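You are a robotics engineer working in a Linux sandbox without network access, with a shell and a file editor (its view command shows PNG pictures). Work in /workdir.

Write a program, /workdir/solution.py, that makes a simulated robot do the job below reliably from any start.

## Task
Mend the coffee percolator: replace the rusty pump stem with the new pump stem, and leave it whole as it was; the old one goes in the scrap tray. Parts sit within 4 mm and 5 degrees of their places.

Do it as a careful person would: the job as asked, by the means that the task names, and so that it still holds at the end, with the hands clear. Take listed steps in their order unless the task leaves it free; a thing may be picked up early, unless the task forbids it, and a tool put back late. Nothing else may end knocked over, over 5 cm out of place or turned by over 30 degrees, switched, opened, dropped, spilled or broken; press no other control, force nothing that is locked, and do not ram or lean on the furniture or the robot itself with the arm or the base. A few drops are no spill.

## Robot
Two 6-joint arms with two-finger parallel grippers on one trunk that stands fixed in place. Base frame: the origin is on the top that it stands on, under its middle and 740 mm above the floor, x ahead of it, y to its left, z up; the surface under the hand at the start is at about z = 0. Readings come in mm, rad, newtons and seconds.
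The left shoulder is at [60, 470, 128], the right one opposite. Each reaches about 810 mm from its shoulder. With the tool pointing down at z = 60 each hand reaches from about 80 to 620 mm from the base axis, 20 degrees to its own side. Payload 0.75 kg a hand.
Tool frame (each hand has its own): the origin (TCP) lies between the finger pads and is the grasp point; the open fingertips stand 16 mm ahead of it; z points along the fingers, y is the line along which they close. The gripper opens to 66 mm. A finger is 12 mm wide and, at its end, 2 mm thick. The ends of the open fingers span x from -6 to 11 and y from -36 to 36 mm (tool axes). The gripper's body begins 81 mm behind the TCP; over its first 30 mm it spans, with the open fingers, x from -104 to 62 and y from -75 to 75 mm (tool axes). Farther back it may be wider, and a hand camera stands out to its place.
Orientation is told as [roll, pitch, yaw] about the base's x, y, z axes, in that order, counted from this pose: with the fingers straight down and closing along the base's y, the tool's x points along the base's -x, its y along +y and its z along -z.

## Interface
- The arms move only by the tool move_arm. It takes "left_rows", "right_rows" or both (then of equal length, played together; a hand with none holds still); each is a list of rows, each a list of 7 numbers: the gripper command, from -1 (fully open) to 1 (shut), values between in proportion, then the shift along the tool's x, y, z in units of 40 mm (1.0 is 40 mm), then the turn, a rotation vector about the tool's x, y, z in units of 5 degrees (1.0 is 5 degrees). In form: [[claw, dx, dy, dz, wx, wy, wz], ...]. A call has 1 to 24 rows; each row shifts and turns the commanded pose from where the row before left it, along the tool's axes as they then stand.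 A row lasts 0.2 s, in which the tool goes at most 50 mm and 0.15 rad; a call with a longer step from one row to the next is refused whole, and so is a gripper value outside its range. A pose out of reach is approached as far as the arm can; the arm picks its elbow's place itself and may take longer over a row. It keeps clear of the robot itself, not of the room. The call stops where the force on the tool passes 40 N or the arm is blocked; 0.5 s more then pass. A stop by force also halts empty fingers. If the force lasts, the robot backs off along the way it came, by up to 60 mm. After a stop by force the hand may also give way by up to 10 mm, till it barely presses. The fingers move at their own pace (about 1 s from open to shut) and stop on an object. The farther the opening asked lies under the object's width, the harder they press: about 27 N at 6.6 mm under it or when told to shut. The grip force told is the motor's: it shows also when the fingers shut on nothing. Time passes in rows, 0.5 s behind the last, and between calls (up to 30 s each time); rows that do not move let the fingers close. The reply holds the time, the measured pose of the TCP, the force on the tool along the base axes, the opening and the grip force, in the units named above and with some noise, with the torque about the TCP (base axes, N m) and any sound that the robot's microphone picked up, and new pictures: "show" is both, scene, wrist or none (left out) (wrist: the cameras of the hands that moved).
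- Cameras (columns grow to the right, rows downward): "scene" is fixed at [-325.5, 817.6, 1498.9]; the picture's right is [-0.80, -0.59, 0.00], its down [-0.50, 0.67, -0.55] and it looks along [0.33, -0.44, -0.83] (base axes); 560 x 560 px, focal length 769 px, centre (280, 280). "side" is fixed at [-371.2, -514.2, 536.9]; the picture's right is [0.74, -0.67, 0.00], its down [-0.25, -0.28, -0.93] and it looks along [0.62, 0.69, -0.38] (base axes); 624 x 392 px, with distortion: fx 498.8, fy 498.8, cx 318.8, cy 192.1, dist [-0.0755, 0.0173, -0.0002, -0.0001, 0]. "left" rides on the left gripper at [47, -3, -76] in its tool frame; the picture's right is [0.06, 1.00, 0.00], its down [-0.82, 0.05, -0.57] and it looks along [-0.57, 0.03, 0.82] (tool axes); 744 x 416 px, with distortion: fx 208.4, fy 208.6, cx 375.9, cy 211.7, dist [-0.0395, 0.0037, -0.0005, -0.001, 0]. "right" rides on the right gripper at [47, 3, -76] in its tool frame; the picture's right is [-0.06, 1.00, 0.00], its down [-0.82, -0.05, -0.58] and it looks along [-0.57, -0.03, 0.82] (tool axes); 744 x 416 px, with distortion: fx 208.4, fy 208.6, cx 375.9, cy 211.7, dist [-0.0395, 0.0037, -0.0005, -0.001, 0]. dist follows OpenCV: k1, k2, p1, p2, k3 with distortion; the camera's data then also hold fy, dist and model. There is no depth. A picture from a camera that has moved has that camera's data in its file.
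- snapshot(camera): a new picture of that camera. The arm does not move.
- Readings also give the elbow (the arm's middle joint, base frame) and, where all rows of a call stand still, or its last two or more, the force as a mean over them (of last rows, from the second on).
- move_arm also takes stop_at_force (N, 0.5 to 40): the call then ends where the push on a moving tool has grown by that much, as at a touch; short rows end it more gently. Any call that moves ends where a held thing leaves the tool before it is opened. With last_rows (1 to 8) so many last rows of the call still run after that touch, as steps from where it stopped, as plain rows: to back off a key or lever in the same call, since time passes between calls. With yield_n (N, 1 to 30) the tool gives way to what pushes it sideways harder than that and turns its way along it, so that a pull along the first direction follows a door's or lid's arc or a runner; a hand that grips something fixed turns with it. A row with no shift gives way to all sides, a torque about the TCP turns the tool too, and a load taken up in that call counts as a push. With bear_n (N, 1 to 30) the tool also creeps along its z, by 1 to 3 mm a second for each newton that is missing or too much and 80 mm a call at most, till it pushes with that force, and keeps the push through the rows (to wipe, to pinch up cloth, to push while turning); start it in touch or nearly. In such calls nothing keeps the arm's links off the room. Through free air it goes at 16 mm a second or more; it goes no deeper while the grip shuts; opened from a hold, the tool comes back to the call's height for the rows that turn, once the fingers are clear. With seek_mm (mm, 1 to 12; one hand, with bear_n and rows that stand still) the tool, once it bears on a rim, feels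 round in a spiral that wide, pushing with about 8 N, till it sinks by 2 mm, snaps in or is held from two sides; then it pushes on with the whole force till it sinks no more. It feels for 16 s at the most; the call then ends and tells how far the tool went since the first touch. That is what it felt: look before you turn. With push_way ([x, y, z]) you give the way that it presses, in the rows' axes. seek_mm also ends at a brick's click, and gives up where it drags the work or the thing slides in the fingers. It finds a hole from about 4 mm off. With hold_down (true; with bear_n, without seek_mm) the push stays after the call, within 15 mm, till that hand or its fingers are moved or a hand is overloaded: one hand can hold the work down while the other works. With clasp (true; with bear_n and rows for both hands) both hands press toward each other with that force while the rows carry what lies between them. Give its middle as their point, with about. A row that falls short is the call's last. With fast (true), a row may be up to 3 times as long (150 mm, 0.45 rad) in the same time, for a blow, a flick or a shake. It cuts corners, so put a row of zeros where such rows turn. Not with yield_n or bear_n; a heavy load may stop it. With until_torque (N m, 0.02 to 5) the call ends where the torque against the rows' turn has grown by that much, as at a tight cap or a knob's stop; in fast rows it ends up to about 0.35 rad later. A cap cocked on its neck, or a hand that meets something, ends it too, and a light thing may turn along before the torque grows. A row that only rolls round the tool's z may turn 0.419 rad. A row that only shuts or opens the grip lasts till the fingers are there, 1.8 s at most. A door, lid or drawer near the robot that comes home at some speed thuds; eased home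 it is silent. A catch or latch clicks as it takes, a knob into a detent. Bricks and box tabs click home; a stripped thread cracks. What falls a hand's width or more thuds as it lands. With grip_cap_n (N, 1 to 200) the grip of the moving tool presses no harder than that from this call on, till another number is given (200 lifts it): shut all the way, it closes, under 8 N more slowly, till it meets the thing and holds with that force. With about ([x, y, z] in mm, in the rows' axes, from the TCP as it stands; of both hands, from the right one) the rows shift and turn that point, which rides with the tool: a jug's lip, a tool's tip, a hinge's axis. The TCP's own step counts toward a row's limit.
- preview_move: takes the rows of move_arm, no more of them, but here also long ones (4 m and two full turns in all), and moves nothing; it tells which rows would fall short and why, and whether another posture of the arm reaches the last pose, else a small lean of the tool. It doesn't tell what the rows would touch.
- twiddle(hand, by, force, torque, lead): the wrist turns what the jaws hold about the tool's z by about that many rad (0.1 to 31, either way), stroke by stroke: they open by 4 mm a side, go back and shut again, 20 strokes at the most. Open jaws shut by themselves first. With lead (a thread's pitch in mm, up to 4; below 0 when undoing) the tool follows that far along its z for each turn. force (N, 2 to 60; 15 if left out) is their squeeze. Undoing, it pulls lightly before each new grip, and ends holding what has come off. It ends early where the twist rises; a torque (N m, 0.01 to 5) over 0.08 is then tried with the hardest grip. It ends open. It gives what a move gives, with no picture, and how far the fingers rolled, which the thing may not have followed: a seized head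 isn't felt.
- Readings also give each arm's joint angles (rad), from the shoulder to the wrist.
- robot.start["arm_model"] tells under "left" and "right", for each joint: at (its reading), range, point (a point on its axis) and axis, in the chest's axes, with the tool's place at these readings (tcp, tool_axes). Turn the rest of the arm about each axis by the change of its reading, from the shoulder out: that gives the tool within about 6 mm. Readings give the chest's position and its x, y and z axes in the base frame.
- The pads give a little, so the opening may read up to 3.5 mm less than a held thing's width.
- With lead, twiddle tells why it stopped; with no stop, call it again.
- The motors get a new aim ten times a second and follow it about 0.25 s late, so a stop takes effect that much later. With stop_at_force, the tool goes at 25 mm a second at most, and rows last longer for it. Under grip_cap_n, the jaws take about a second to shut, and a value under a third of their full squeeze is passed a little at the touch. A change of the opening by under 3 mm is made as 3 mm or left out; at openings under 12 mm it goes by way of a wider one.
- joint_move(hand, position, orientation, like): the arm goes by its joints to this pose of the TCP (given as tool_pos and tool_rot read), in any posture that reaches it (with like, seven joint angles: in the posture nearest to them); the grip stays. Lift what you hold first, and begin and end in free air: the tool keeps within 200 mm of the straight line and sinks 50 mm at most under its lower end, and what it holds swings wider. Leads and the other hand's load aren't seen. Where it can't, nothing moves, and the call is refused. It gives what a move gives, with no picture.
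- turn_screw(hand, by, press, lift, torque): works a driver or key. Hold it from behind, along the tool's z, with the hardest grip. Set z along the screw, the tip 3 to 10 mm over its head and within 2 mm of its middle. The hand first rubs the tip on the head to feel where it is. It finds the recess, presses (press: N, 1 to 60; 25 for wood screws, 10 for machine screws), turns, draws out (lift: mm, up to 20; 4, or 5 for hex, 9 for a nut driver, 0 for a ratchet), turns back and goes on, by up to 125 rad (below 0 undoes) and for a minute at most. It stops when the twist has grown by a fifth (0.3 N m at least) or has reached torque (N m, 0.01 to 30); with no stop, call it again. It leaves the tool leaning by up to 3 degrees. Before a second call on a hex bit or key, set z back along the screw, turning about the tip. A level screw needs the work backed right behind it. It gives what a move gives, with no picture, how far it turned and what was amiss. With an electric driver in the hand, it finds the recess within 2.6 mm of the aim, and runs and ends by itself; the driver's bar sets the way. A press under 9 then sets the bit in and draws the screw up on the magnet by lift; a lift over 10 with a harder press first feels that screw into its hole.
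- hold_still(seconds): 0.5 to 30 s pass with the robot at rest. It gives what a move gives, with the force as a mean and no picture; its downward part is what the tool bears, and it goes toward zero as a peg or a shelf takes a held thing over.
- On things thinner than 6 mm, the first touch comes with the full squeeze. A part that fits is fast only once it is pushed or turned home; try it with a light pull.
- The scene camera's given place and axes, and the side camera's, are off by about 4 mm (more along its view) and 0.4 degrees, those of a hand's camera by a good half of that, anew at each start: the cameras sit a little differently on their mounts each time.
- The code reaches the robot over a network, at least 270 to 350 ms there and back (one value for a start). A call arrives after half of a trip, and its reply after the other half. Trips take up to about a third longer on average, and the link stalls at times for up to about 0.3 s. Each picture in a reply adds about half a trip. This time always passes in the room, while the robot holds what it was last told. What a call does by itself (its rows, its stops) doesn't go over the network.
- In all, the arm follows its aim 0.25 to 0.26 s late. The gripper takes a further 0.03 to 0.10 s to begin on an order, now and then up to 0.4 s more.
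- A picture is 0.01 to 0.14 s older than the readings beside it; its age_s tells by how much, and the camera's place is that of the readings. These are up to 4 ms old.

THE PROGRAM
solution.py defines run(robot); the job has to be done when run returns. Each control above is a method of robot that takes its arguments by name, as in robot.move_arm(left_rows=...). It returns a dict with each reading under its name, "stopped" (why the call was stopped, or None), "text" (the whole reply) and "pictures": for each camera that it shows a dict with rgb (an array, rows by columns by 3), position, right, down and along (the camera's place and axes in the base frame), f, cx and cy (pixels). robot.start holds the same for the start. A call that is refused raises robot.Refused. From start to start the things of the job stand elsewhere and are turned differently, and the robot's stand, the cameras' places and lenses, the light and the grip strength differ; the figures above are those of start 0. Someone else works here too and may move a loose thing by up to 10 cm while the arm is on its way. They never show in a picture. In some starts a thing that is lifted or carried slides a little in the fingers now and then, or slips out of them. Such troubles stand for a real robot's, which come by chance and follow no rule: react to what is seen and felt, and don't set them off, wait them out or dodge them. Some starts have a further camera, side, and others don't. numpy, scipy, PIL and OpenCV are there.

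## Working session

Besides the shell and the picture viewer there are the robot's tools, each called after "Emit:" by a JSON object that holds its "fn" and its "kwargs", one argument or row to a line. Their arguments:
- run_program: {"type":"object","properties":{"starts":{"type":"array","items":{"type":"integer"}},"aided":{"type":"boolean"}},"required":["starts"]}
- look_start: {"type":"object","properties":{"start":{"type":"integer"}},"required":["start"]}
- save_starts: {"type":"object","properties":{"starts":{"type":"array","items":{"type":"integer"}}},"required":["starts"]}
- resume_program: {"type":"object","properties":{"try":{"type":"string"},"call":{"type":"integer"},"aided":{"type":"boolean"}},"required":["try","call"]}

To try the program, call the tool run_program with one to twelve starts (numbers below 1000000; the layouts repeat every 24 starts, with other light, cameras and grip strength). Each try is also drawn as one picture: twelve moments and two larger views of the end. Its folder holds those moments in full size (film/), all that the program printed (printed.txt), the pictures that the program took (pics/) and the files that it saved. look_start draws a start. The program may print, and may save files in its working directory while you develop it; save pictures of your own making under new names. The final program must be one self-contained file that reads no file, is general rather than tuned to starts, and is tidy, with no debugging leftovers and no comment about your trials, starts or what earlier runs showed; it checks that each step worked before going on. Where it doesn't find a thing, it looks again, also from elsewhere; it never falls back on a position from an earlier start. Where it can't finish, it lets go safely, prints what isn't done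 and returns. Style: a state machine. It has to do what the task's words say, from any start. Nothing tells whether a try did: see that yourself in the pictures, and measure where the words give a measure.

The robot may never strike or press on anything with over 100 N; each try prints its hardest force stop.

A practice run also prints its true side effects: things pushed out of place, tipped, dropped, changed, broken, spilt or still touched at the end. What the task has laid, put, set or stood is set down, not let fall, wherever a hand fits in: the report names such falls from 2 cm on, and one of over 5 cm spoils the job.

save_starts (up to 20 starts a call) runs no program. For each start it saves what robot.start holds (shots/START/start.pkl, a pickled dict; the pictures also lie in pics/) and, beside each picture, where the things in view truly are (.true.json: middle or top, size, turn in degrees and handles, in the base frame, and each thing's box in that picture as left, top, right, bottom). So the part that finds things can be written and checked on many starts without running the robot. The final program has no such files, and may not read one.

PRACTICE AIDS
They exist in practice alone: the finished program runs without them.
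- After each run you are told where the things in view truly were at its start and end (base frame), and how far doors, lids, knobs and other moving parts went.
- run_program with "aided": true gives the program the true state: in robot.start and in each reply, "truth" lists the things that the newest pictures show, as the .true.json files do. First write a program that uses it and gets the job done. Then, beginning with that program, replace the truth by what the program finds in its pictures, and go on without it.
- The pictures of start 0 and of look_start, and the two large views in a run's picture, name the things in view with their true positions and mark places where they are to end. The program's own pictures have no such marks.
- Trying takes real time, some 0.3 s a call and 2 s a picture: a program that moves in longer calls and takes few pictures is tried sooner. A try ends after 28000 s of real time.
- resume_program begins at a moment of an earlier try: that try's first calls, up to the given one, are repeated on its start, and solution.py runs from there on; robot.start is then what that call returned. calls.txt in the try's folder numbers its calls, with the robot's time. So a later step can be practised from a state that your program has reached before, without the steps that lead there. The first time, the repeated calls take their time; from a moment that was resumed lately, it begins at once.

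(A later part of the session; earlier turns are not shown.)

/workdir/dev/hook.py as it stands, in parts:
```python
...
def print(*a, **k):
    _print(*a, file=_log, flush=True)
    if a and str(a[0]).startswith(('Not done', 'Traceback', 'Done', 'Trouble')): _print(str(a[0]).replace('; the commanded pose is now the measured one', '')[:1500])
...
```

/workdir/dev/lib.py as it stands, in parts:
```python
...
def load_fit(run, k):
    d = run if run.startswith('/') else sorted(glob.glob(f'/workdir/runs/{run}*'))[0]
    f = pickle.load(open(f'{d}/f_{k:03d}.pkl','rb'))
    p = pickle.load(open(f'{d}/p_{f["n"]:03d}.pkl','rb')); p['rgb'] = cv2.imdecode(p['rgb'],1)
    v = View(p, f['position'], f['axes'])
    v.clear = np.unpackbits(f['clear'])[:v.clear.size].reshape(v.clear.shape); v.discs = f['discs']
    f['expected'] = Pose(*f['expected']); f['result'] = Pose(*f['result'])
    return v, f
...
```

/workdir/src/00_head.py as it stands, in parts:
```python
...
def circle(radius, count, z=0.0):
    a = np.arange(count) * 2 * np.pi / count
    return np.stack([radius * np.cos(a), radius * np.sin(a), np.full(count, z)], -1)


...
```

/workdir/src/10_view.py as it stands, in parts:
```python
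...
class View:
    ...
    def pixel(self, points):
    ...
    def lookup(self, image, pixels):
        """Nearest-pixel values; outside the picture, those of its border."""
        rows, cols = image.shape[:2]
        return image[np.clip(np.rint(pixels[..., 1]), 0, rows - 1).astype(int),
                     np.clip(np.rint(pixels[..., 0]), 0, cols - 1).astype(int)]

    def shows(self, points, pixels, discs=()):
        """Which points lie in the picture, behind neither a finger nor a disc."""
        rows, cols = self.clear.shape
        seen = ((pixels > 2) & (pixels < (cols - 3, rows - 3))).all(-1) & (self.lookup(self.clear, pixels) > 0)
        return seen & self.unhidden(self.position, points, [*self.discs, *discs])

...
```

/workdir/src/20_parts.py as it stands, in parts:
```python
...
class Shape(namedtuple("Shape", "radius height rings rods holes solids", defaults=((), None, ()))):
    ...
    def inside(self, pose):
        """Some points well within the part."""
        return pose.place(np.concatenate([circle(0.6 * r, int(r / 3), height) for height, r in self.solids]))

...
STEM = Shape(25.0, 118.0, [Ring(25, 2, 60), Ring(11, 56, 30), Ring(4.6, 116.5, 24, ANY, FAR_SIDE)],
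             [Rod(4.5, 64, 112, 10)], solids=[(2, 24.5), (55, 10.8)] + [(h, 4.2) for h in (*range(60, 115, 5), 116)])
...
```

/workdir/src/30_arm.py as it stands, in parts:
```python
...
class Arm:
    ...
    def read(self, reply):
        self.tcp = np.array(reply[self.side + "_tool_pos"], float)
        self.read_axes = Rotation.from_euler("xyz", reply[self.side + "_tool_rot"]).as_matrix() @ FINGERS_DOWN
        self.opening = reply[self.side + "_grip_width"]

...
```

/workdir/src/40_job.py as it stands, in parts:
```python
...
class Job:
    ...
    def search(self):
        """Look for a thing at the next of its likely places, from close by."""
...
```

```bash
cd /workdir; grep -v '!! move_arm \[.stops so far: [0-9]*, the hardest at [0-9]* N.\]$' runs/016_start39/log.txt | grep -n -E '^>>|^Trouble|TRUE' | sed -E "s/\('(perco|coffe)[a-z]*', \[[-0-9, ]*\], [0-9]+\),? ?//g" | cut -c1-200 | sed -n 20,140p
```

```text
91:   TRUE [('pumpstem', [264, -160, 59], 0), ]
92:>> TAKE rusty stem right tilt 10 spot [220. -20.   0.]
108:   TRUE [('pumpstem', [264, -160, 59], 0), ('rustystem', [116, -153, 211], 0), ('scraptray', [167, 145, 15], 0)]
109:>> PARK rusty stem right tilt 10 spot [220. -20.   0.]
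112:   TRUE [('pumpstem', [264, -160, 59], 0), ('rustystem', [205, 12, 15], 100), ('scraptray', [167, 145, 15], 0)]
113:Trouble at PARK: dropped on purpose
114:>> RECOVER rusty stem right tilt 10 spot [220. -20.   0.]
117:   TRUE [('pumpstem', [264, -160, 59], 0), ('rustystem', [205, 12, 15], 100), ('scraptray', [167, 145, 15], 0)]
118:>> SEARCH rusty stem right tilt 10 spot [220. -20.   0.]
122:   TRUE [('pumpstem', [264, -160, 59], 0), ('rustystem', [205, 12, 15], 100), ('scraptray', [167, 145, 15], 0)]
123:>> GATHER rusty stem right tilt 10 spot [220. -20.   0.]
134:   TRUE [('pumpstem', [264, -160, 59], 0), ('rustystem', [205, 8, 15], 100), ('scraptray', [167, 145, 15], 0)]
135:Trouble at GATHER: the left arm stopped in row 2 (left hand): the force on the tool passed its limit at 46 N (the readings are from after the stop); the commanded pose is now the measured one
136:>> RECOVER rusty stem left tilt 10 spot [220. -20.   0.]
138:   TRUE [('pumpstem', [264, -160, 59], 0), ('rustystem', [205, 8, 15], 100), ('scraptray', [167, 145, 15], 0)]
139:>> GATHER rusty stem left tilt 10 spot [220. -20.   0.]
151:   TRUE [('pumpstem', [264, -160, 59], 0), ('rustystem', [205, 8, 15], 100), ('scraptray', [167, 145, 15], 0)]
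152:Trouble at GATHER: the left arm stopped in row 1 (left hand): the force on the tool passed its limit at 55 N (the readings are from after the stop); the commanded pose is now the measured one
153:>> RECOVER rusty stem left tilt 10 spot [220. -20.   0.]
155:   TRUE [('pumpstem', [264, -160, 59], 0), ('rustystem', [205, 8, 15], 100), ('scraptray', [167, 145, 15], 0)]
156:>> GATHER rusty stem left tilt 10 spot [220. -20.   0.]
178:   TRUE [('pumpstem', [264, -160, 59], 0), ('rustystem', [205, 8, 15], 100), ('scraptray', [167, 145, 15], 0)]
179:Trouble at GATHER: the left arm stopped in row 1 (left hand): the force on the tool passed its limit at 45 N (the readings are from after the stop); the commanded pose is now the measured one
180:>> RECOVER rusty stem left tilt 10 spot [220. -20.   0.]
182:   TRUE [('pumpstem', [264, -160, 59], 0), ('rustystem', [205, 8, 15], 100), ('scraptray', [167, 145, 15], 0)]
183:>> GATHER rusty stem left tilt 10 spot [220. -20.   0.]
201:   TRUE [('pumpstem', [264, -160, 59], 0), ('rustystem', [205, 8, 15], 100), ('scraptray', [167, 145, 15], 0)]
202:Trouble at GATHER: the left arm stopped in row 1 (left hand): the force on the tool passed its limit at 48 N (the readings are from after the stop); the commanded pose is now the measured one
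203:>> RECOVER rusty stem left tilt 10 spot [220. -20.   0.]
205:   TRUE [('pumpstem', [264, -160, 59], 0), ('rustystem', [205, 8, 15], 100), ('scraptray', [167, 145, 15], 0)]
206:>> GATHER rusty stem left tilt 10 spot [220. -20.   0.]
217:   TRUE [('pumpstem', [264, -160, 59], 0), ('rustystem', [205, 8, 15], 100), ('scraptray', [167, 145, 15], 0)]
218:Trouble at GATHER: the right arm stopped in row 2 (right hand): the force on the tool passed its limit at 55 N (the readings are from after the stop); the commanded pose is now the measured one
219:>> RECOVER rusty stem right tilt 10 spot [220. -20.   0.]
221:   TRUE [('pumpstem', [264, -160, 59], 0), ('rustystem', [205, 8, 15], 100), ('scraptray', [167, 145, 15], 0)]
222:>> GATHER rusty stem right tilt 10 spot [220. -20.   0.]
245:   TRUE [('pumpstem', [264, -160, 59], 0), ('rustystem', [205, 8, 15], 100), ('scraptray', [167, 145, 15], 0)]
246:Trouble at GATHER: the left arm stopped in row 1 (left hand): the force on the tool passed its limit at 45 N (the readings are from after the stop); the commanded pose is now the measured one
247:>> RECOVER rusty stem left tilt 10 spot [220. -20.   0.]
249:   TRUE [('pumpstem', [264, -160, 59], 0), ('rustystem', [205, 8, 15], 100), ('scraptray', [167, 145, 15], 0)]
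250:>> GATHER rusty stem left tilt 10 spot [220. -20.   0.]
268:   TRUE [('pumpstem', [264, -160, 59], 0), ('rustystem', [205, 8, 15], 100), ('scraptray', [167, 145, 15], 0)]
269:Trouble at GATHER: the left arm stopped in row 1 (left hand): the force on the tool passed its limit at 47 N (the readings are from after the stop); the commanded pose is now the measured one
270:>> RECOVER rusty stem left tilt 10 spot [220. -20.   0.]
272:   TRUE [('pumpstem', [264, -160, 59], 0), ('rustystem', [205, 8, 15], 100), ('scraptray', [167, 145, 15], 0)]
273:>> GATHER rusty stem left tilt 10 spot [220. -20.   0.]
294:   TRUE [('pumpstem', [264, -160, 59], 0), ('rustystem', [205, 8, 15], 100), ('scraptray', [167, 145, 15], 0)]
295:Trouble at GATHER: the left arm stopped in row 1 (left hand): the force on the tool passed its limit at 45 N (the readings are from after the stop); the commanded pose is now the measured one
296:>> RECOVER rusty stem left tilt 10 spot [220. -20.   0.]
298:   TRUE [('pumpstem', [264, -160, 59], 0), ('rustystem', [205, 8, 15], 100), ('scraptray', [167, 145, 15], 0)]
299:>> GATHER rusty stem left tilt 10 spot [220. -20.   0.]
312:   TRUE [('pumpstem', [264, -160, 59], 0), ('rustystem', [205, 8, 15], 100), ('scraptray', [167, 145, 15], 0)]
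313:Trouble at GATHER: the right arm stopped in row 1 (right hand): the force on the tool passed its limit at 52 N (the readings are from after the stop); the commanded pose is now the measured one
314:>> RECOVER rusty stem right tilt 10 spot [220. -20.   0.]
316:   TRUE [('pumpstem', [264, -160, 59], 0), ('rustystem', [205, 8, 15], 100), ('scraptray', [167, 145, 15], 0)]
317:>> GATHER rusty stem right tilt 10 spot [220. -20.   0.]
336:   TRUE [('pumpstem', [264, -160, 59], 0), ('rustystem', [205, 8, 15], 100), ('scraptray', [167, 145, 15], 0)]
337:Trouble at GATHER: the left arm stopped in row 1 (left hand): the force on the tool passed its limit at 40 N (the readings are from after the stop); the commanded pose is now the measured one
338:>> RECOVER rusty stem left tilt 10 spot [220. -20.   0.]
340:   TRUE [('pumpstem', [264, -160, 59], 0), ('rustystem', [205, 8, 15], 100), ('scraptray', [167, 145, 15], 0)]
341:>> GATHER rusty stem left tilt 10 spot [220. -20.   0.]
356:   TRUE [('pumpstem', [264, -160, 59], 0), ('rustystem', [205, 8, 15], 100), ('scraptray', [167, 145, 15], 0)]
357:Trouble at GATHER: the left arm stopped in row 1 (left hand): the force on the tool passed its limit at 54 N (the readings are from after the stop); the commanded pose is now the measured one
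358:>> RECOVER rusty stem left tilt 10 spot [220. -20.   0.]
360:   TRUE [('pumpstem', [264, -160, 59], 0), ('rustystem', [205, 8, 15], 100), ('scraptray', [167, 145, 15], 0)]
361:>> GATHER rusty stem left tilt 10 spot [220. -20.   0.]
379:   TRUE [('pumpstem', [264, -160, 59], 0), ('rustystem', [205, 8, 15], 100), ('scraptray', [167, 145, 15], 0)]
380:Trouble at GATHER: the left arm stopped in row 1 (left hand): the force on the tool passed its limit at 48 N (the readings are from after the stop); the commanded pose is now the measured one
381:>> RECOVER rusty stem left tilt 10 spot [220. -20.   0.]
383:   TRUE [('pumpstem', [264, -160, 59], 0), ('rustystem', [205, 8, 15], 100), ('scraptray', [167, 145, 15], 0)]
384:>> GATHER rusty stem left tilt 10 spot [220. -20.   0.]
408:   TRUE [('pumpstem', [264, -160, 59], 0), ('rustystem', [205, 8, 15], 100), ('scraptray', [167, 145, 15], 0)]
409:Trouble at GATHER: the right hand does not get down
410:>> RECOVER rusty stem right tilt 10 spot [220. -20.   0.]
412:   TRUE [('pumpstem', [264, -160, 59], 0), ('rustystem', [205, 8, 15], 100), ('scraptray', [167, 145, 15], 0)]
413:>> GATHER rusty stem right tilt 10 spot [220. -20.   0.]
427:   TRUE [('pumpstem', [264, -160, 59], 0), ('rustystem', [205, 8, 15], 100), ('scraptray', [167, 145, 15], 0)]
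428:Trouble at GATHER: the left arm stopped in row 1 (left hand): the force on the tool passed its limit at 40 N (the readings are from after the stop); the commanded pose is now the measured one
429:>> RECOVER rusty stem left tilt 10 spot [220. -20.   0.]
431:   TRUE [('pumpstem', [264, -160, 59], 0), ('rustystem', [205, 8, 15], 100), ('scraptray', [167, 145, 15], 0)]
432:>> GATHER rusty stem left tilt 10 spot [220. -20.   0.]
450:   TRUE [('pumpstem', [264, -160, 59], 0), ('rustystem', [205, 8, 15], 100), ('scraptray', [167, 145, 15], 0)]
451:Trouble at GATHER: the left arm stopped in row 1 (left hand): the force on the tool passed its limit at 48 N (the readings are from after the stop); the commanded pose is now the measured one
452:>> RECOVER rusty stem left tilt 10 spot [220. -20.   0.]
454:   TRUE [('pumpstem', [264, -160, 59], 0), ('rustystem', [205, 8, 15], 100), ('scraptray', [167, 145, 15], 0)]
455:>> GATHER rusty stem left tilt 10 spot [220. -20.   0.]
476:   TRUE [('pumpstem', [264, -160, 59], 0), ('rustystem', [205, 8, 15], 100), ('scraptray', [167, 145, 15], 0)]
477:Trouble at GATHER: the left arm stopped in row 1 (left hand): the force on the tool passed its limit at 46 N (the readings are from after the stop); the commanded pose is now the measured one
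478:>> RECOVER rusty stem left tilt 10 spot [220. -20.   0.]
480:   TRUE [('pumpstem', [264, -160, 59], 0), ('rustystem', [205, 8, 15], 100), ('scraptray', [167, 145, 15], 0)]
481:>> GATHER rusty stem left tilt 10 spot [220. -20.   0.]
494:   TRUE [('pumpstem', [264, -160, 59], 0), ('rustystem', [205, 8, 15], 100), ('scraptray', [167, 145, 15], 0)]
495:Trouble at GATHER: the right arm stopped in row 1 (right hand): the force on the tool passed its limit at 55 N (the readings are from after the stop); the commanded pose is now the measured one
496:>> RECOVER rusty stem right tilt 10 spot [220. -20.   0.]
498:   TRUE [('pumpstem', [264, -160, 59], 0), ('rustystem', [205, 8, 15], 100), ('scraptray', [167, 145, 15], 0)]
499:>> GATHER rusty stem right tilt 10 spot [220. -20.   0.]
524:   TRUE [('pumpstem', [264, -160, 59], 0), ('rustystem', [205, 8, 15], 100), ('scraptray', [167, 145, 15], 0)]
525:Trouble at GATHER: the left arm stopped in row 1 (left hand): the force on the tool passed its limit at 46 N (the readings are from after the stop); the commanded pose is now the measured one
526:>> RECOVER rusty stem left tilt 10 spot [220. -20.   0.]
528:   TRUE [('pumpstem', [264, -160, 59], 0), ('rustystem', [205, 8, 15], 100), ('scraptray', [167, 145, 15], 0)]
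529:>> GATHER rusty stem left tilt 10 spot [220. -20.   0.]
546:   TRUE [('pumpstem', [264, -160, 59], 0), ('rustystem', [205, 8, 15], 100), ('scraptray', [167, 145, 15], 0)]
547:Trouble at GATHER: the left arm stopped in row 1 (left hand): the force on the tool passed its limit at 50 N (the readings are from after the stop); the commanded pose is now the measured one
548:>> RECOVER rusty stem left tilt 10 spot [220. -20.   0.]
550:   TRUE [('pumpstem', [264, -160, 59], 0), ('rustystem', [205, 8, 15], 100), ('scraptray', [167, 145, 15], 0)]
551:>> GATHER rusty stem left tilt 10 spot [220. -20.   0.]
574:   TRUE [('pumpstem', [264, -160, 59], 0), ('rustystem', [205, 8, 15], 100), ('scraptray', [167, 145, 15], 0)]
575:Trouble at GATHER: the left hand does not get down
576:>> RECOVER rusty stem left tilt 10 spot [220. -20.   0.]
578:   TRUE [('pumpstem', [264, -160, 59], 0), ('rustystem', [180, 1, 15], 100), ('scraptray', [167, 145, 15], 0)]
579:>> GATHER rusty stem left tilt 10 spot [220. -20.   0.]
584:   TRUE [('pumpstem', [264, -160, 59], 0), ('rustystem', [180, 1, 15], 100), ('scraptray', [167, 145, 15], 0)]
585:Trouble at GATHER: the rusty stem is not where it was
586:>> RECOVER rusty stem right tilt 10 spot [220. -20.   0.]
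588:   TRUE [('pumpstem', [264, -160, 59], 0), ('rustystem', [180, 1, 15], 100), ('scraptray', [167, 145, 15], 0)]
589:>> SEARCH rusty stem right tilt 10 spot [220. -20.   0.]
594:   TRUE [('pumpstem', [264, -160, 59], 0), ('rustystem', [180, 1, 15], 100), ('scraptray', [167, 145, 15], 0)]
595:>> TAKE rusty stem right tilt 10 spot [220. -20.   0.]
599:   TRUE [('pumpstem', [264, -160, 59], 0), ('rustystem', [180, 1, 15], 100), ('scraptray', [167, 145, 15], 0)]
600:Trouble at TAKE: the rusty stem is not where it was
601:>> RECOVER rusty stem right tilt 10 spot [220. -20.   0.]
```

```bash
cd /workdir; ls runs/016_start39 | grep -v pkl
```

```text
calls.txt
film
film.png
log.txt
pics
printed.txt
solution.py
```

```bash
cd /workdir; grep -v '!! move_arm \[.stops so far: [0-9]*, the hardest at [0-9]* N.\]$' runs/016_start39/log.txt | sed -n '566,700p' | sed -E "s/\('(perco|coffe)[a-z]*', \[[-0-9, ]*\], [0-9]+\),? ?//g; s/ rot \[.*//; s/ d \[[^]]*\]//; s/ +/ /g" | cut -c1-170
```

```text
 c415 t743.7 l n1 tcp [210.8 34.6 18.2] lag [22.1 3.6 15.3] F [ 7.6 4.1 19.8] w 28.6
 c416 t744.7 l n1 tcp [210.9 34.3 18.3] lag [24.7 3.9 16.7] F [ 7. 6.1 24.6] w 28.6
 c417 t745.7 l n1 tcp [211. 34.2 18.2] lag [27.3 4.2 17.9] F [ 7.2 7.5 25.2] w 28.6
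 c418 t746.7 l n1 tcp [210.9 34.3 18.2] lag [29.8 4.6 19.2] F [ 9.1 6. 26.8] w 28.6
 c419 t747.8 l n1 tcp [210.8 34.3 18.2] lag [32.2 4.9 20.5] F [ 9.9 5.6 26.6] w 28.6
 c420 t748.8 l n1 tcp [211. 34.3 18.2] lag [34.9 5.3 21.7] F [11. 7.6 30.3] w 28.2
 c421 t749.8 l n1 tcp [210.9 34.2 18.2] lag [37.4 5.6 23. ] F [11.5 8.8 31.4] w 28.2
 c422 t750.8 l n1 tcp [211. 34.2 18.1] lag [40. 5.9 24.2] F [12.5 9.6 33.4] w 28.2
 TRUE [('pumpstem', [264, -160, 59], 0), ('rustystem', [205, 8, 15], 100), ('scraptray', [167, 145, 15], 0)]
Trouble at GATHER: the left hand does not get down
>> RECOVER rusty stem left tilt 10 spot [220. -20. 0.]
 c423 t754.8 l n16 tcp [173.3 27.7 198. ] lag [ 2.3 -0.6 -12. ] F [ 0.8 -0.2 -6.6] w 29.9
 TRUE [('pumpstem', [264, -160, 59], 0), ('rustystem', [180, 1, 15], 100), ('scraptray', [167, 145, 15], 0)]
>> GATHER rusty stem left tilt 10 spot [220. -20. 0.]
 c424 t759.7 l n17 tcp [285.4 469.4 311. ] lag [-4.7 -0.6 -6.9] F [-4.7 -0.3 -7.4] w 29.9
 c425 t764.7 r n21 tcp [212. 31.7 241.7] lag [ 3.6 -2.2 1.7] F [ -6.2 -16.3 -7.8] w 29.9
 c426 t766.9 r n7 tcp [209.3 24.7 105. ] lag [1.7 3.1 3.8] F [1.9 5.4 3.2] w 29.9
 #076 pic72 STEM_FALLEN r30 g9 sup 0.54 n 52 h 0 foot [193.8 -41.8 4.5] lean [-18. 54.1]
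 TRUE [('pumpstem', [264, -160, 59], 0), ('rustystem', [180, 1, 15], 100), ('scraptray', [167, 145, 15], 0)]
Trouble at GATHER: the rusty stem is not where it was
>> RECOVER rusty stem right tilt 10 spot [220. -20. 0.]
 c428 t771.1 r n8 tcp [209.2 22.6 206.9] lag [ 1.6 1. -3.1] F [-3.3 -9.2 -5.9] w 29.9
 TRUE [('pumpstem', [264, -160, 59], 0), ('rustystem', [180, 1, 15], 100), ('scraptray', [167, 145, 15], 0)]
>> SEARCH rusty stem right tilt 10 spot [220. -20. 0.]
 c429 t773.7 r n9 tcp [ 105.4 -202.7 259.2] lag [ 1. 1.5 -0.8] F [1.6 7. 3.2] w 66.0
 #077 pic73 STEM r130 g1 sup 0.63 n 54 h 0 foot [ 37.2 -24.8 5.9] lean [-3.2 1.9]
 #078 pic73 POT r20 g1 sup 0.94 n 188 h 0 foot [ 106.9 -152.8 1.3] lean [ 0. -0.]
 #079 pic73 STEM_IN_POT r36 g25 sup 0.83 n 63 h 0 foot [ 77.3 -184.2 2.9] lean [ 16.1 -12.8]
 TRUE [('pumpstem', [264, -160, 59], 0), ('rustystem', [180, 1, 15], 100), ('scraptray', [167, 145, 15], 0)]
>> TAKE rusty stem right tilt 10 spot [220. -20. 0.]
 c431 t780.7 r n16 tcp [ 127.1 -221.8 168. ] lag [1.2 1. 3.6] F [-0.8 0.1 4.3] w 32.0
 #080 pic74 POT r50 g1 sup 0.96 n 109 h 0 foot [ 91. -162.3 -2.8] lean [6.2 2.7]
 #081 pic74 STEM_IN_POT r10 g1 sup 0.33 n 25 h 0 foot [ 79.1 -183.3 -0.7] lean [ 15.5 -14.2]
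 TRUE [('pumpstem', [264, -160, 59], 0), ('rustystem', [180, 1, 15], 100), ('scraptray', [167, 145, 15], 0)]
Trouble at TAKE: the rusty stem is not where it was
>> RECOVER rusty stem right tilt 10 spot [220. -20. 0.]
 c433 t783.8 r n4 tcp [ 126.7 -223.3 207.1] lag [ 0.8 -0.5 -2.9] F [ 2.1 1.9 -5.3] w 32.0
 TRUE [('pumpstem', [264, -160, 59], 0), ('rustystem', [180, 1, 15], 100), ('scraptray', [167, 145, 15], 0)]
>> SEARCH rusty stem right tilt 10 spot [220. -20. 0.]
 c434 t786.7 r n10 tcp [ 288.9 -471.4 313.2] lag [-1.2 -1.4 -4.7] F [-5.9 0.6 -6.6] w 32.0
 c439 t798.9 r n12 tcp [188.2 -84.9 263.3] lag [ 0.8 -1.9 3.3] F [ -3.9 -10.6 -6.5] w 66.0
 #082 pic79 STEM r130 g1 sup 0.56 n 67 h 0 foot [202.2 -29.6 -2.1] lean [-2.9 -3.9]
 #083 pic79 STEM_FALLEN r48 g188 sup 0.69 n 76 h 0 foot [205.9 -29.9 4.7] lean [ -4.6 -15.3]
 TRUE [('pumpstem', [264, -160, 59], 0), ('rustystem', [180, 1, 15], 100), ('scraptray', [167, 145, 15], 0)]
>> SEARCH rusty stem right tilt 10 spot [220. -20. 0.]
 c441 t807.4 r n12 tcp [ 289.2 -472.5 313.1] lag [-0.9 -2.5 -4.8] F [-4.6 0.8 -7.1] w 66.0
 c442 t810.6 l n12 tcp [161.1 195.6 258.9] lag [-0.7 4.2 -1.1] F [-1.3 7. -4.4] w 66.0
 #084 pic80 STEM r130 g1 sup 0.57 n 74 h 0 foot [202.5 36.3 3.6] lean [-2.4 3.4]
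 #085 pic80 STEM_FALLEN r48 g188 sup 0.61 n 62 h 0 foot [273.1 129.2 19.2] lean [-52.9 -13.8]
 TRUE [('pumpstem', [264, -160, 59], 0), ('rustystem', [180, 1, 15], 100), ('scraptray', [167, 145, 15], 0)]
>> SEARCH rusty stem right tilt 10 spot [220. -20. 0.]
 c444 t816.8 l n2 tcp [123.8 213.1 259.8] lag [ 0.1 -0.9 -0.2] F [ 2.6 -7.6 4.7] w 66.0
 #086 pic81 STEM r130 g1 sup 0.58 n 76 h 0 foot [196.2 45.7 0.6] lean [-2.1 -2.4]
 #087 pic81 STEM_FALLEN r48 g188 sup 0.71 n 91 h 0 foot [ 87.8 180.7 24.7] lean [ 27. -48.8]
 TRUE [('pumpstem', [264, -160, 59], 0), ('rustystem', [180, 1, 15], 100), ('scraptray', [167, 145, 15], 0)]
>> SEARCH rusty stem right tilt 10 spot [220. -20. 0.]
 c446 t824.0 l n4 tcp [198.6 266.6 260.2] lag [2.3 0.1 0.2] F [ 3.3 -6.5 4.8] w 66.0
 #088 pic82 STEM r130 g1 sup 0.48 n 59 h 0 foot [153.1 142.7 0.5] lean [-0.4 2. ]
 #089 pic82 STEM_FALLEN r48 g188 sup 0.67 n 86 h 0 foot [221.1 258.7 14.6] lean [-51. -25.8]
 TRUE [('pumpstem', [264, -160, 59], 0), ('rustystem', [180, 1, 15], 100), ('scraptray', [167, 145, 15], 0)]
>> SEARCH rusty stem right tilt 10 spot [220. -20. 0.]
 c448 t831.1 l n3 tcp [225.9 179.1 260.5] lag [2.2 3.9 0.5] F [-3.6 7.9 -5.5] w 66.0
 #090 pic83 STEM r130 g1 sup 0.55 n 60 h 0 foot [209. 38.5 1.4] lean [1.7 1.9]
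 #091 pic83 STEM_FALLEN r48 g188 sup 0.67 n 82 h 0 foot [157.6 75.2 33.3] lean [45.2 29.7]
 TRUE [('pumpstem', [264, -160, 59], 0), ('rustystem', [180, 1, 15], 100), ('scraptray', [167, 145, 15], 0)]
>> SEARCH rusty stem right tilt 10 spot [220. -20. 0.]
 c450 t838.1 l n2 tcp [250.7 236.6 260.2] lag [ 3.9 -0.6 0.2] F [ 5.4 -7.5 4.1] w 66.0
 #092 pic84 STEM r130 g1 sup 0.48 n 58 h 0 foot [251.3 186.7 0.5] lean [ 1.3 -5. ]
 #093 pic84 STEM_FALLEN r48 g188 sup 0.79 n 81 h 0 foot [275.1 154.3 8. ] lean [-24.9 50.6]
 TRUE [('pumpstem', [264, -160, 59], 0), ('rustystem', [180, 1, 15], 100), ('scraptray', [167, 145, 15], 0)]
>> GATHER rusty stem right tilt 10 spot [220. -20. 0.]
 c452 t845.0 l n2 tcp [243.4 224.4 244.8] lag [1.4 2.9 4.8] F [0.6 0.1 5.5] w 29.9
 c453 t847.3 l n7 tcp [231.9 256.3 107.6] lag [ 2.9 -2.7 5.6] F [ 0.6 -0.3 4.6] w 29.9
 #094 pic85 STEM_FALLEN r30 g9 sup 0.70 n 70 h 0 foot [251.3 159.5 -2.5] lean [-21.1 49.7]
 c455 t851.0 l n5 tcp [218.9 242.6 60.1] lag [ 0.9 1.7 -0.6] F [-4.4 5.2 -2.1] w 29.9
 #095 pic86 STEM_FALLEN r10 g9 sup 0.68 n 63 h 0 foot [250.1 151.1 -6.7] lean [-19.6 49.6]
 c457 t854.2 l n3 tcp [223.1 225.3 45.3] lag [ 0.7 3.4 -0.5] F [-4.4 6.1 0.9] w 29.9
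 c458 t855.5 l n2 tcp [224.7 218.4 33. ] lag [1.5 2. 0.4] F [-3.6 6.8 2. ] w 29.9
 c459 t856.5 l n1 tcp [226.5 214.8 27.8] lag [ 4. -1.2 2.8] F [-1.1 2.1 4.3] w 29.9
 c460 t857.5 l n1 tcp [224.6 215.9 23.9] lag [ 4.5 -2.6 4.2] F [ 2.7 -0.6 5.6] w 29.9
 c461 t858.5 l n1 tcp [223.6 217. 20. ] lag [ 4. -2.5 3. ] F [ 1.5 -1.7 6. ] w 29.9
 c462 t860.3 l n2 tcp [222. 215.1 20.3] lag [ 2.4 -4.4 3.3] F [ 0.5 -1.4 6.4] w 2.7
 c463 t862.1 l n5 tcp [218.9 221.3 73.5] lag [-0.7 1.8 -6.8] F [ 0.3 -0.8 -10.6] w 2.7
 c464 t864.9 l n9 tcp [218.5 225.8 237.1] lag [-0.4 4.5 -2.9] F [-3.7 5.7 -7.7] w 2.7
 TRUE [('pumpstem', [264, -160, 59], 0), ('rustystem', [180, 1, 15], 100), ('scraptray', [168, 150, 231], 5)]
>> STAND rusty stem left tilt 10 spot [220. -20. 0.]
 c465 t866.9 l n5 tcp [251.8 321.8 237. ] lag [ 1.8 1.8 -3. ] F [ 7.1 -5.1 2.4] w 2.7
 c466 t872.1 l n22 tcp [248.3 315.6 107. ] lag [-1.2 -3.6 7.5] F [ 0.5 -0.8 18.5] w 2.7
 !! move_arm ['stops so far: 18, the hardest at 55 N', 'stopped in row 3 (left hand): ']
 c467 t873.5 l n15 tcp [247. 313.8 106. ] lag [0. 0. 0.] F [-3.2 -0.7 -0.4] w 2.4
 c468 t875.1 l n2 tcp [247.2 313.9 105.8] lag [ 0.2 0.1 -0.2] F [ 5.2 -1. -1. ] w 30.6
 c469 t877.1 l n6 tcp [281.5 341.1 137.4] lag [-1.6 0.4 -0.1] F [-8.6 0. -1. ] w 30.6
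 c470 t879.5 l n8 tcp [281.4 343.3 235.6] lag [-1.7 2.6 -4.4] F [ 0.2 -0.5 -6.2] w 30.6
 c471 t883.5 l n16 tcp [249.5 323.2 240.7] lag [-0.5 3.2 0.7] F [ 6.6 -3.8 5.9] w 30.6
 TRUE [('pumpstem', [264, -160, 59], 0), ('rustystem', [180, 1, 15], 100), ('scraptray', [259, 212, 15], 0)]
>> SEARCH rusty stem left tilt 10 spot [220. -20. 0.]
 c472 t884.9 l n3 tcp [214.4 355.1 259.2] lag [ 0. 3.3 -0.8] F [ 3.9 -3.9 4.6] w 66.0
 #096 pic87 STEM r130 g1 sup 0.46 n 55 h 0 foot [265.4 322.4 0.3] lean [-4.5 3.3]
 #097 pic87 STEM_FALLEN r48 g188 sup 0.70 n 90 h 0 foot [269.7 338.4 26.7] lean [-38.9 -38.7]
 TRUE [('pumpstem', [264, -160, 59], 0), ('rustystem', [180, 1, 15], 100), ('scraptray', [259, 212, 15], 0)]
>> SEARCH rusty stem left tilt 10 spot [220. -20. 0.]
 c474 t891.4 l n3 tcp [219.9 286.3 256.9] lag [-1.9 7.8 -3.1] F [-3.3 5.2 -4.7] w 66.0
 #098 pic88 STEM r130 g1 sup 0.45 n 54 h 0 foot [278.6 305.8 3.7] lean [ 0.8 -2.4]
 #099 pic88 STEM_FALLEN r48 g188 sup 0.72 n 92 h 0 foot [170.3 242. 31.3] lean [ 37.8 -41.5]
 TRUE [('pumpstem', [264, -160, 59], 0), ('rustystem', [180, 1, 15], 100), ('scraptray', [259, 212, 15], 0)]
>> SEARCH rusty stem left tilt 10 spot [220. -20. 0.]
 c476 t898.0 l n3 tcp [278.9 225.3 259.4] lag [-2.1 7.4 -0.6] F [-6.7 5.8 -5. ] w 66.0
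 #100 pic89 STEM r130 g1 sup 0.42 n 52 h 0 foot [240.5 178.2 2.8] lean [1.7 4.3]
 #101 pic89 STEM_FALLEN r48 g188 sup 0.55 n 70 h 0 foot [259.7 119.7 25.9] lean [47. 30.7]
 TRUE [('pumpstem', [264, -160, 59], 0), ('rustystem', [180, 1, 15], 100), ('scraptray', [259, 212, 15], 0)]
>> SEARCH rusty stem left tilt 10 spot [220. -20. 0.]
 c478 t906.1 l n8 tcp [288.8 477.7 313.2] lag [-1.3 7.7 -4.7] F [-0.7 0. -7.1] w 66.0
 c479 t909.6 r n12 tcp [209.8 -62.4 259.5] lag [ 2.8 -0.8 -0.5] F [ -4.3 -12.1 -7.2] w 66.0
 #102 pic90 STEM r130 g1 sup 0.66 n 83 h 0 foot [207.2 -29.2 -1.1] lean [-0.5 -5.2]
 #103 pic90 STEM_FALLEN r48 g188 sup 0.91 n 117 h 0 foot [200.4 -21.2 23.6] lean [-27. 50.4]
 TRUE [('pumpstem', [264, -160, 59], 0), ('rustystem', [180, 1, 15], 100), ('scraptray', [259, 212, 15], 0)]
>> GATHER rusty stem left tilt 10 spot [220. -20. 0.]
 c481 t918.3 r n12 tcp [ 288.1 -470. 314.5] lag [-2. 0. -3.4] F [-4.8 1.2 -7.3] w 66.0
 c482 t923.1 l n20 tcp [183.4 15.1 237.6] lag [-0. 4.6 -2.4] F [-3.2 13.9 -6.6] w 29.9
 c483 t925.5 l n8 tcp [167.6 50.4 103.9] lag [1.6 1.8 3. ] F [-0.3 -1.1 4.9] w 29.9
 #104 pic91 STEM_FALLEN r30 g9 sup 0.85 n 79 h 0 foot [206.8 -50.7 24.8] lean [-25.4 51. ]
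 c485 t929.6 l n7 tcp [180.9 6. 57. ] lag [ 0.5 5.7 -0.8] F [-1.7 9.8 2.2] w 29.9
 #105 pic92 STEM_FALLEN r10 g9 sup 0.87 n 75 h 0 foot [205.6 -52.8 23.9] lean [-25.5 51.1]
 c487 t932.6 l n3 tcp [183.9 -9.7 42.5] lag [-0.1 5.2 -0.8] F [-2. 10. 1.] w 29.9
 c488 t933.8 l n2 tcp [187.5 -15.5 29.6] lag [-0. 5.5 -1.5] F [-1.2 9.9 2.2] w 29.9
 c489 t934.8 l n1 tcp [189.8 -19.7 24.4] lag [ 1. 4.8 -1.1] F [-2.3 10.2 3.5] w 29.9
 c490 t935.8 l n1 tcp [190.3 -20.9 22.4] lag [1.8 4.4 0.4] F [-0.2 5.3 3.9] w 29.9
 c491 t936.8 l n1 tcp [189.7 -21.3 20.2] lag [ 2. 3.8 -0.1] F [-3.2 8.2 3.9] w 29.9
 c492 t938.4 l n2 tcp [189.9 -22.1 20.2] lag [ 2.2 3. -0.1] F [-1.2 3.7 2.8] w 6.8
 c493 t940.2 l n5 tcp [189.7 -17.8 63.2] lag [ 2. 7.3 -17. ] F [ 0.7 -0.8 -7.6] w 6.8
 c494 t943.2 l n11 tcp [187.8 -14.8 237.8] lag [-1.9 3. -2.2] F [-4. 14.4 -8.7] w 6.8
 TRUE [('pumpstem', [264, -160, 59], 0), ('rustystem', [178, 9, 241], 82), ('scraptray', [259, 212, 15], 0)]
>> STAND rusty stem left tilt 10 spot [220. -20. 0.]
 c495 t944.7 l n2 tcp [218.3 -14.7 239.2] lag [-1.7 5.3 -0.8] F [-3.8 11.8 -4.8] w 6.8
 !! move_arm ['left hand out of reach, approached as far as the arm can: row 6 (row 6: the arm is stretched; short by 1.0 mm and 0.105 rad)', 'stops so far: 18, the harde
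```

```bash
cd /workdir; cat > dev/t9.py <<'E'
exec(open('/workdir/dev/lib.py').read())
import re
for d in sorted(glob.glob('/workdir/runs/01[23]_*')):
    log=open(d+'/log.txt').read()
    m=re.search(r'>> SCRAP.*?(?=>> )', log, re.S)
    if not m: continue
    ks=re.findall(r'#(\d+) pic\d+ STEM r(\d+)', m.group(0))
    k=int(ks[-1][0])
    v,f=load_fit(d,k)
    pose=f['result']
    soft=cv2.GaussianBlur(v.rgb,(0,0),0.7); L=np.log(soft+0.03)
    r,g,b=L.transpose(2,0,1); light=soft.max(2); yellow=(r+g)/2-b; red=r-g
    sample=(yellow>0.35)&(red>-0.2)&(red<0.3)&(light>0.3)&(v.clear>0)
    r0,y0,gb0=np.median(red[sample]),np.median(yellow[sample]),np.median((g-b)[sample])
    def st(p):
        px=v.pixel(p); s=v.shows(p,px)
        q=lambda a: np.percentile(v.lookup(a,px)[s],[15,50,85])
        return f'red {q(red)-r0} gb {q(g-b)-gb0} L {q(light)[1]:.2f}'
    print(d[-8:], 'stem', st(STEM.inside(pose)), '| tray', st(pose.foot+np.r_[circle(45,24),circle(60,24)]))
E
python3 dev/t9.py
```

```text
2_start1 stem red [0.13 0.23 0.35] gb [-0.17 -0.08  0.  ] L 0.49 | tray red [0.66 0.71 0.77] gb [-0.35 -0.34 -0.32] L 0.52
_start10 stem red [0.11 0.24 0.46] gb [-0.18 -0.12 -0.01] L 0.52 | tray red [0.74 0.79 0.85] gb [-0.35 -0.33 -0.28] L 0.49
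_start11 stem red [0.15 0.26 0.35] gb [-0.17 -0.1  -0.01] L 0.48 | tray red [0.69 0.76 0.84] gb [-0.36 -0.34 -0.32] L 0.50
_start12 stem red [0.18 0.27 0.37] gb [-0.19 -0.08  0.06] L 0.38 | tray red [0.67 0.73 0.81] gb [-0.39 -0.37 -0.35] L 0.47
2_start2 stem red [0.09 0.15 0.44] gb [-0.22 -0.14  0.05] L 0.41 | tray red [0.74 0.82 0.93] gb [-0.41 -0.37 -0.32] L 0.36
2_start4 stem red [0.17 0.26 0.43] gb [-0.17 -0.05  0.08] L 0.29 | tray red [0.67 0.78 0.86] gb [-0.38 -0.37 -0.32] L 0.44
_start14 stem red [0.12 0.22 0.43] gb [-0.19 -0.1  -0.02] L 0.30 | tray red [0.   0.02 0.9 ] gb [-0.33 -0.01  0.03] L 0.51
_start15 stem red [0.11 0.19 0.34] gb [-0.23 -0.13 -0.02] L 0.39 | tray red [0.64 0.68 0.76] gb [-0.42 -0.4  -0.38] L 0.44
_start16 stem red [0.15 0.23 0.39] gb [-0.21 -0.06  0.13] L 0.31 | tray red [0.7  0.77 0.87] gb [-0.41 -0.39 -0.35] L 0.37
_start17 stem red [0.12 0.2  0.44] gb [-0.22 -0.13  0.08] L 0.31 | tray red [0.71 0.79 0.85] gb [-0.4  -0.38 -0.35] L 0.32
_start18 stem red [0.15 0.24 0.34] gb [-0.13 -0.07  0.05] L 0.39 | tray red [0.   0.03 0.83] gb [-0.32 -0.05  0.04] L 0.58
_start19 stem red [0.18 0.23 0.34] gb [-0.19 -0.09 -0.04] L 0.39 | tray red [0.7  0.75 0.81] gb [-0.39 -0.38 -0.35] L 0.45
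_start20 stem red [0.09 0.21 0.38] gb [-0.16 -0.09  0.09] L 0.41 | tray red [0.69 0.77 0.83] gb [-0.33 -0.32 -0.29] L 0.44
_start21 stem red [0.12 0.23 0.42] gb [-0.21 -0.09  0.1 ] L 0.29 | tray red [0.74 0.81 0.89] gb [-0.39 -0.36 -0.32] L 0.34
_start22 stem red [0.21 0.3  0.4 ] gb [-0.14 -0.04  0.1 ] L 0.30 | tray red [0.68 0.75 0.85] gb [-0.37 -0.36 -0.33] L 0.40
_start23 stem red [0.13 0.25 0.33] gb [-0.18 -0.1  -0.04] L 0.45 | tray red [0.66 0.72 0.8 ] gb [-0.36 -0.36 -0.34] L 0.49
```

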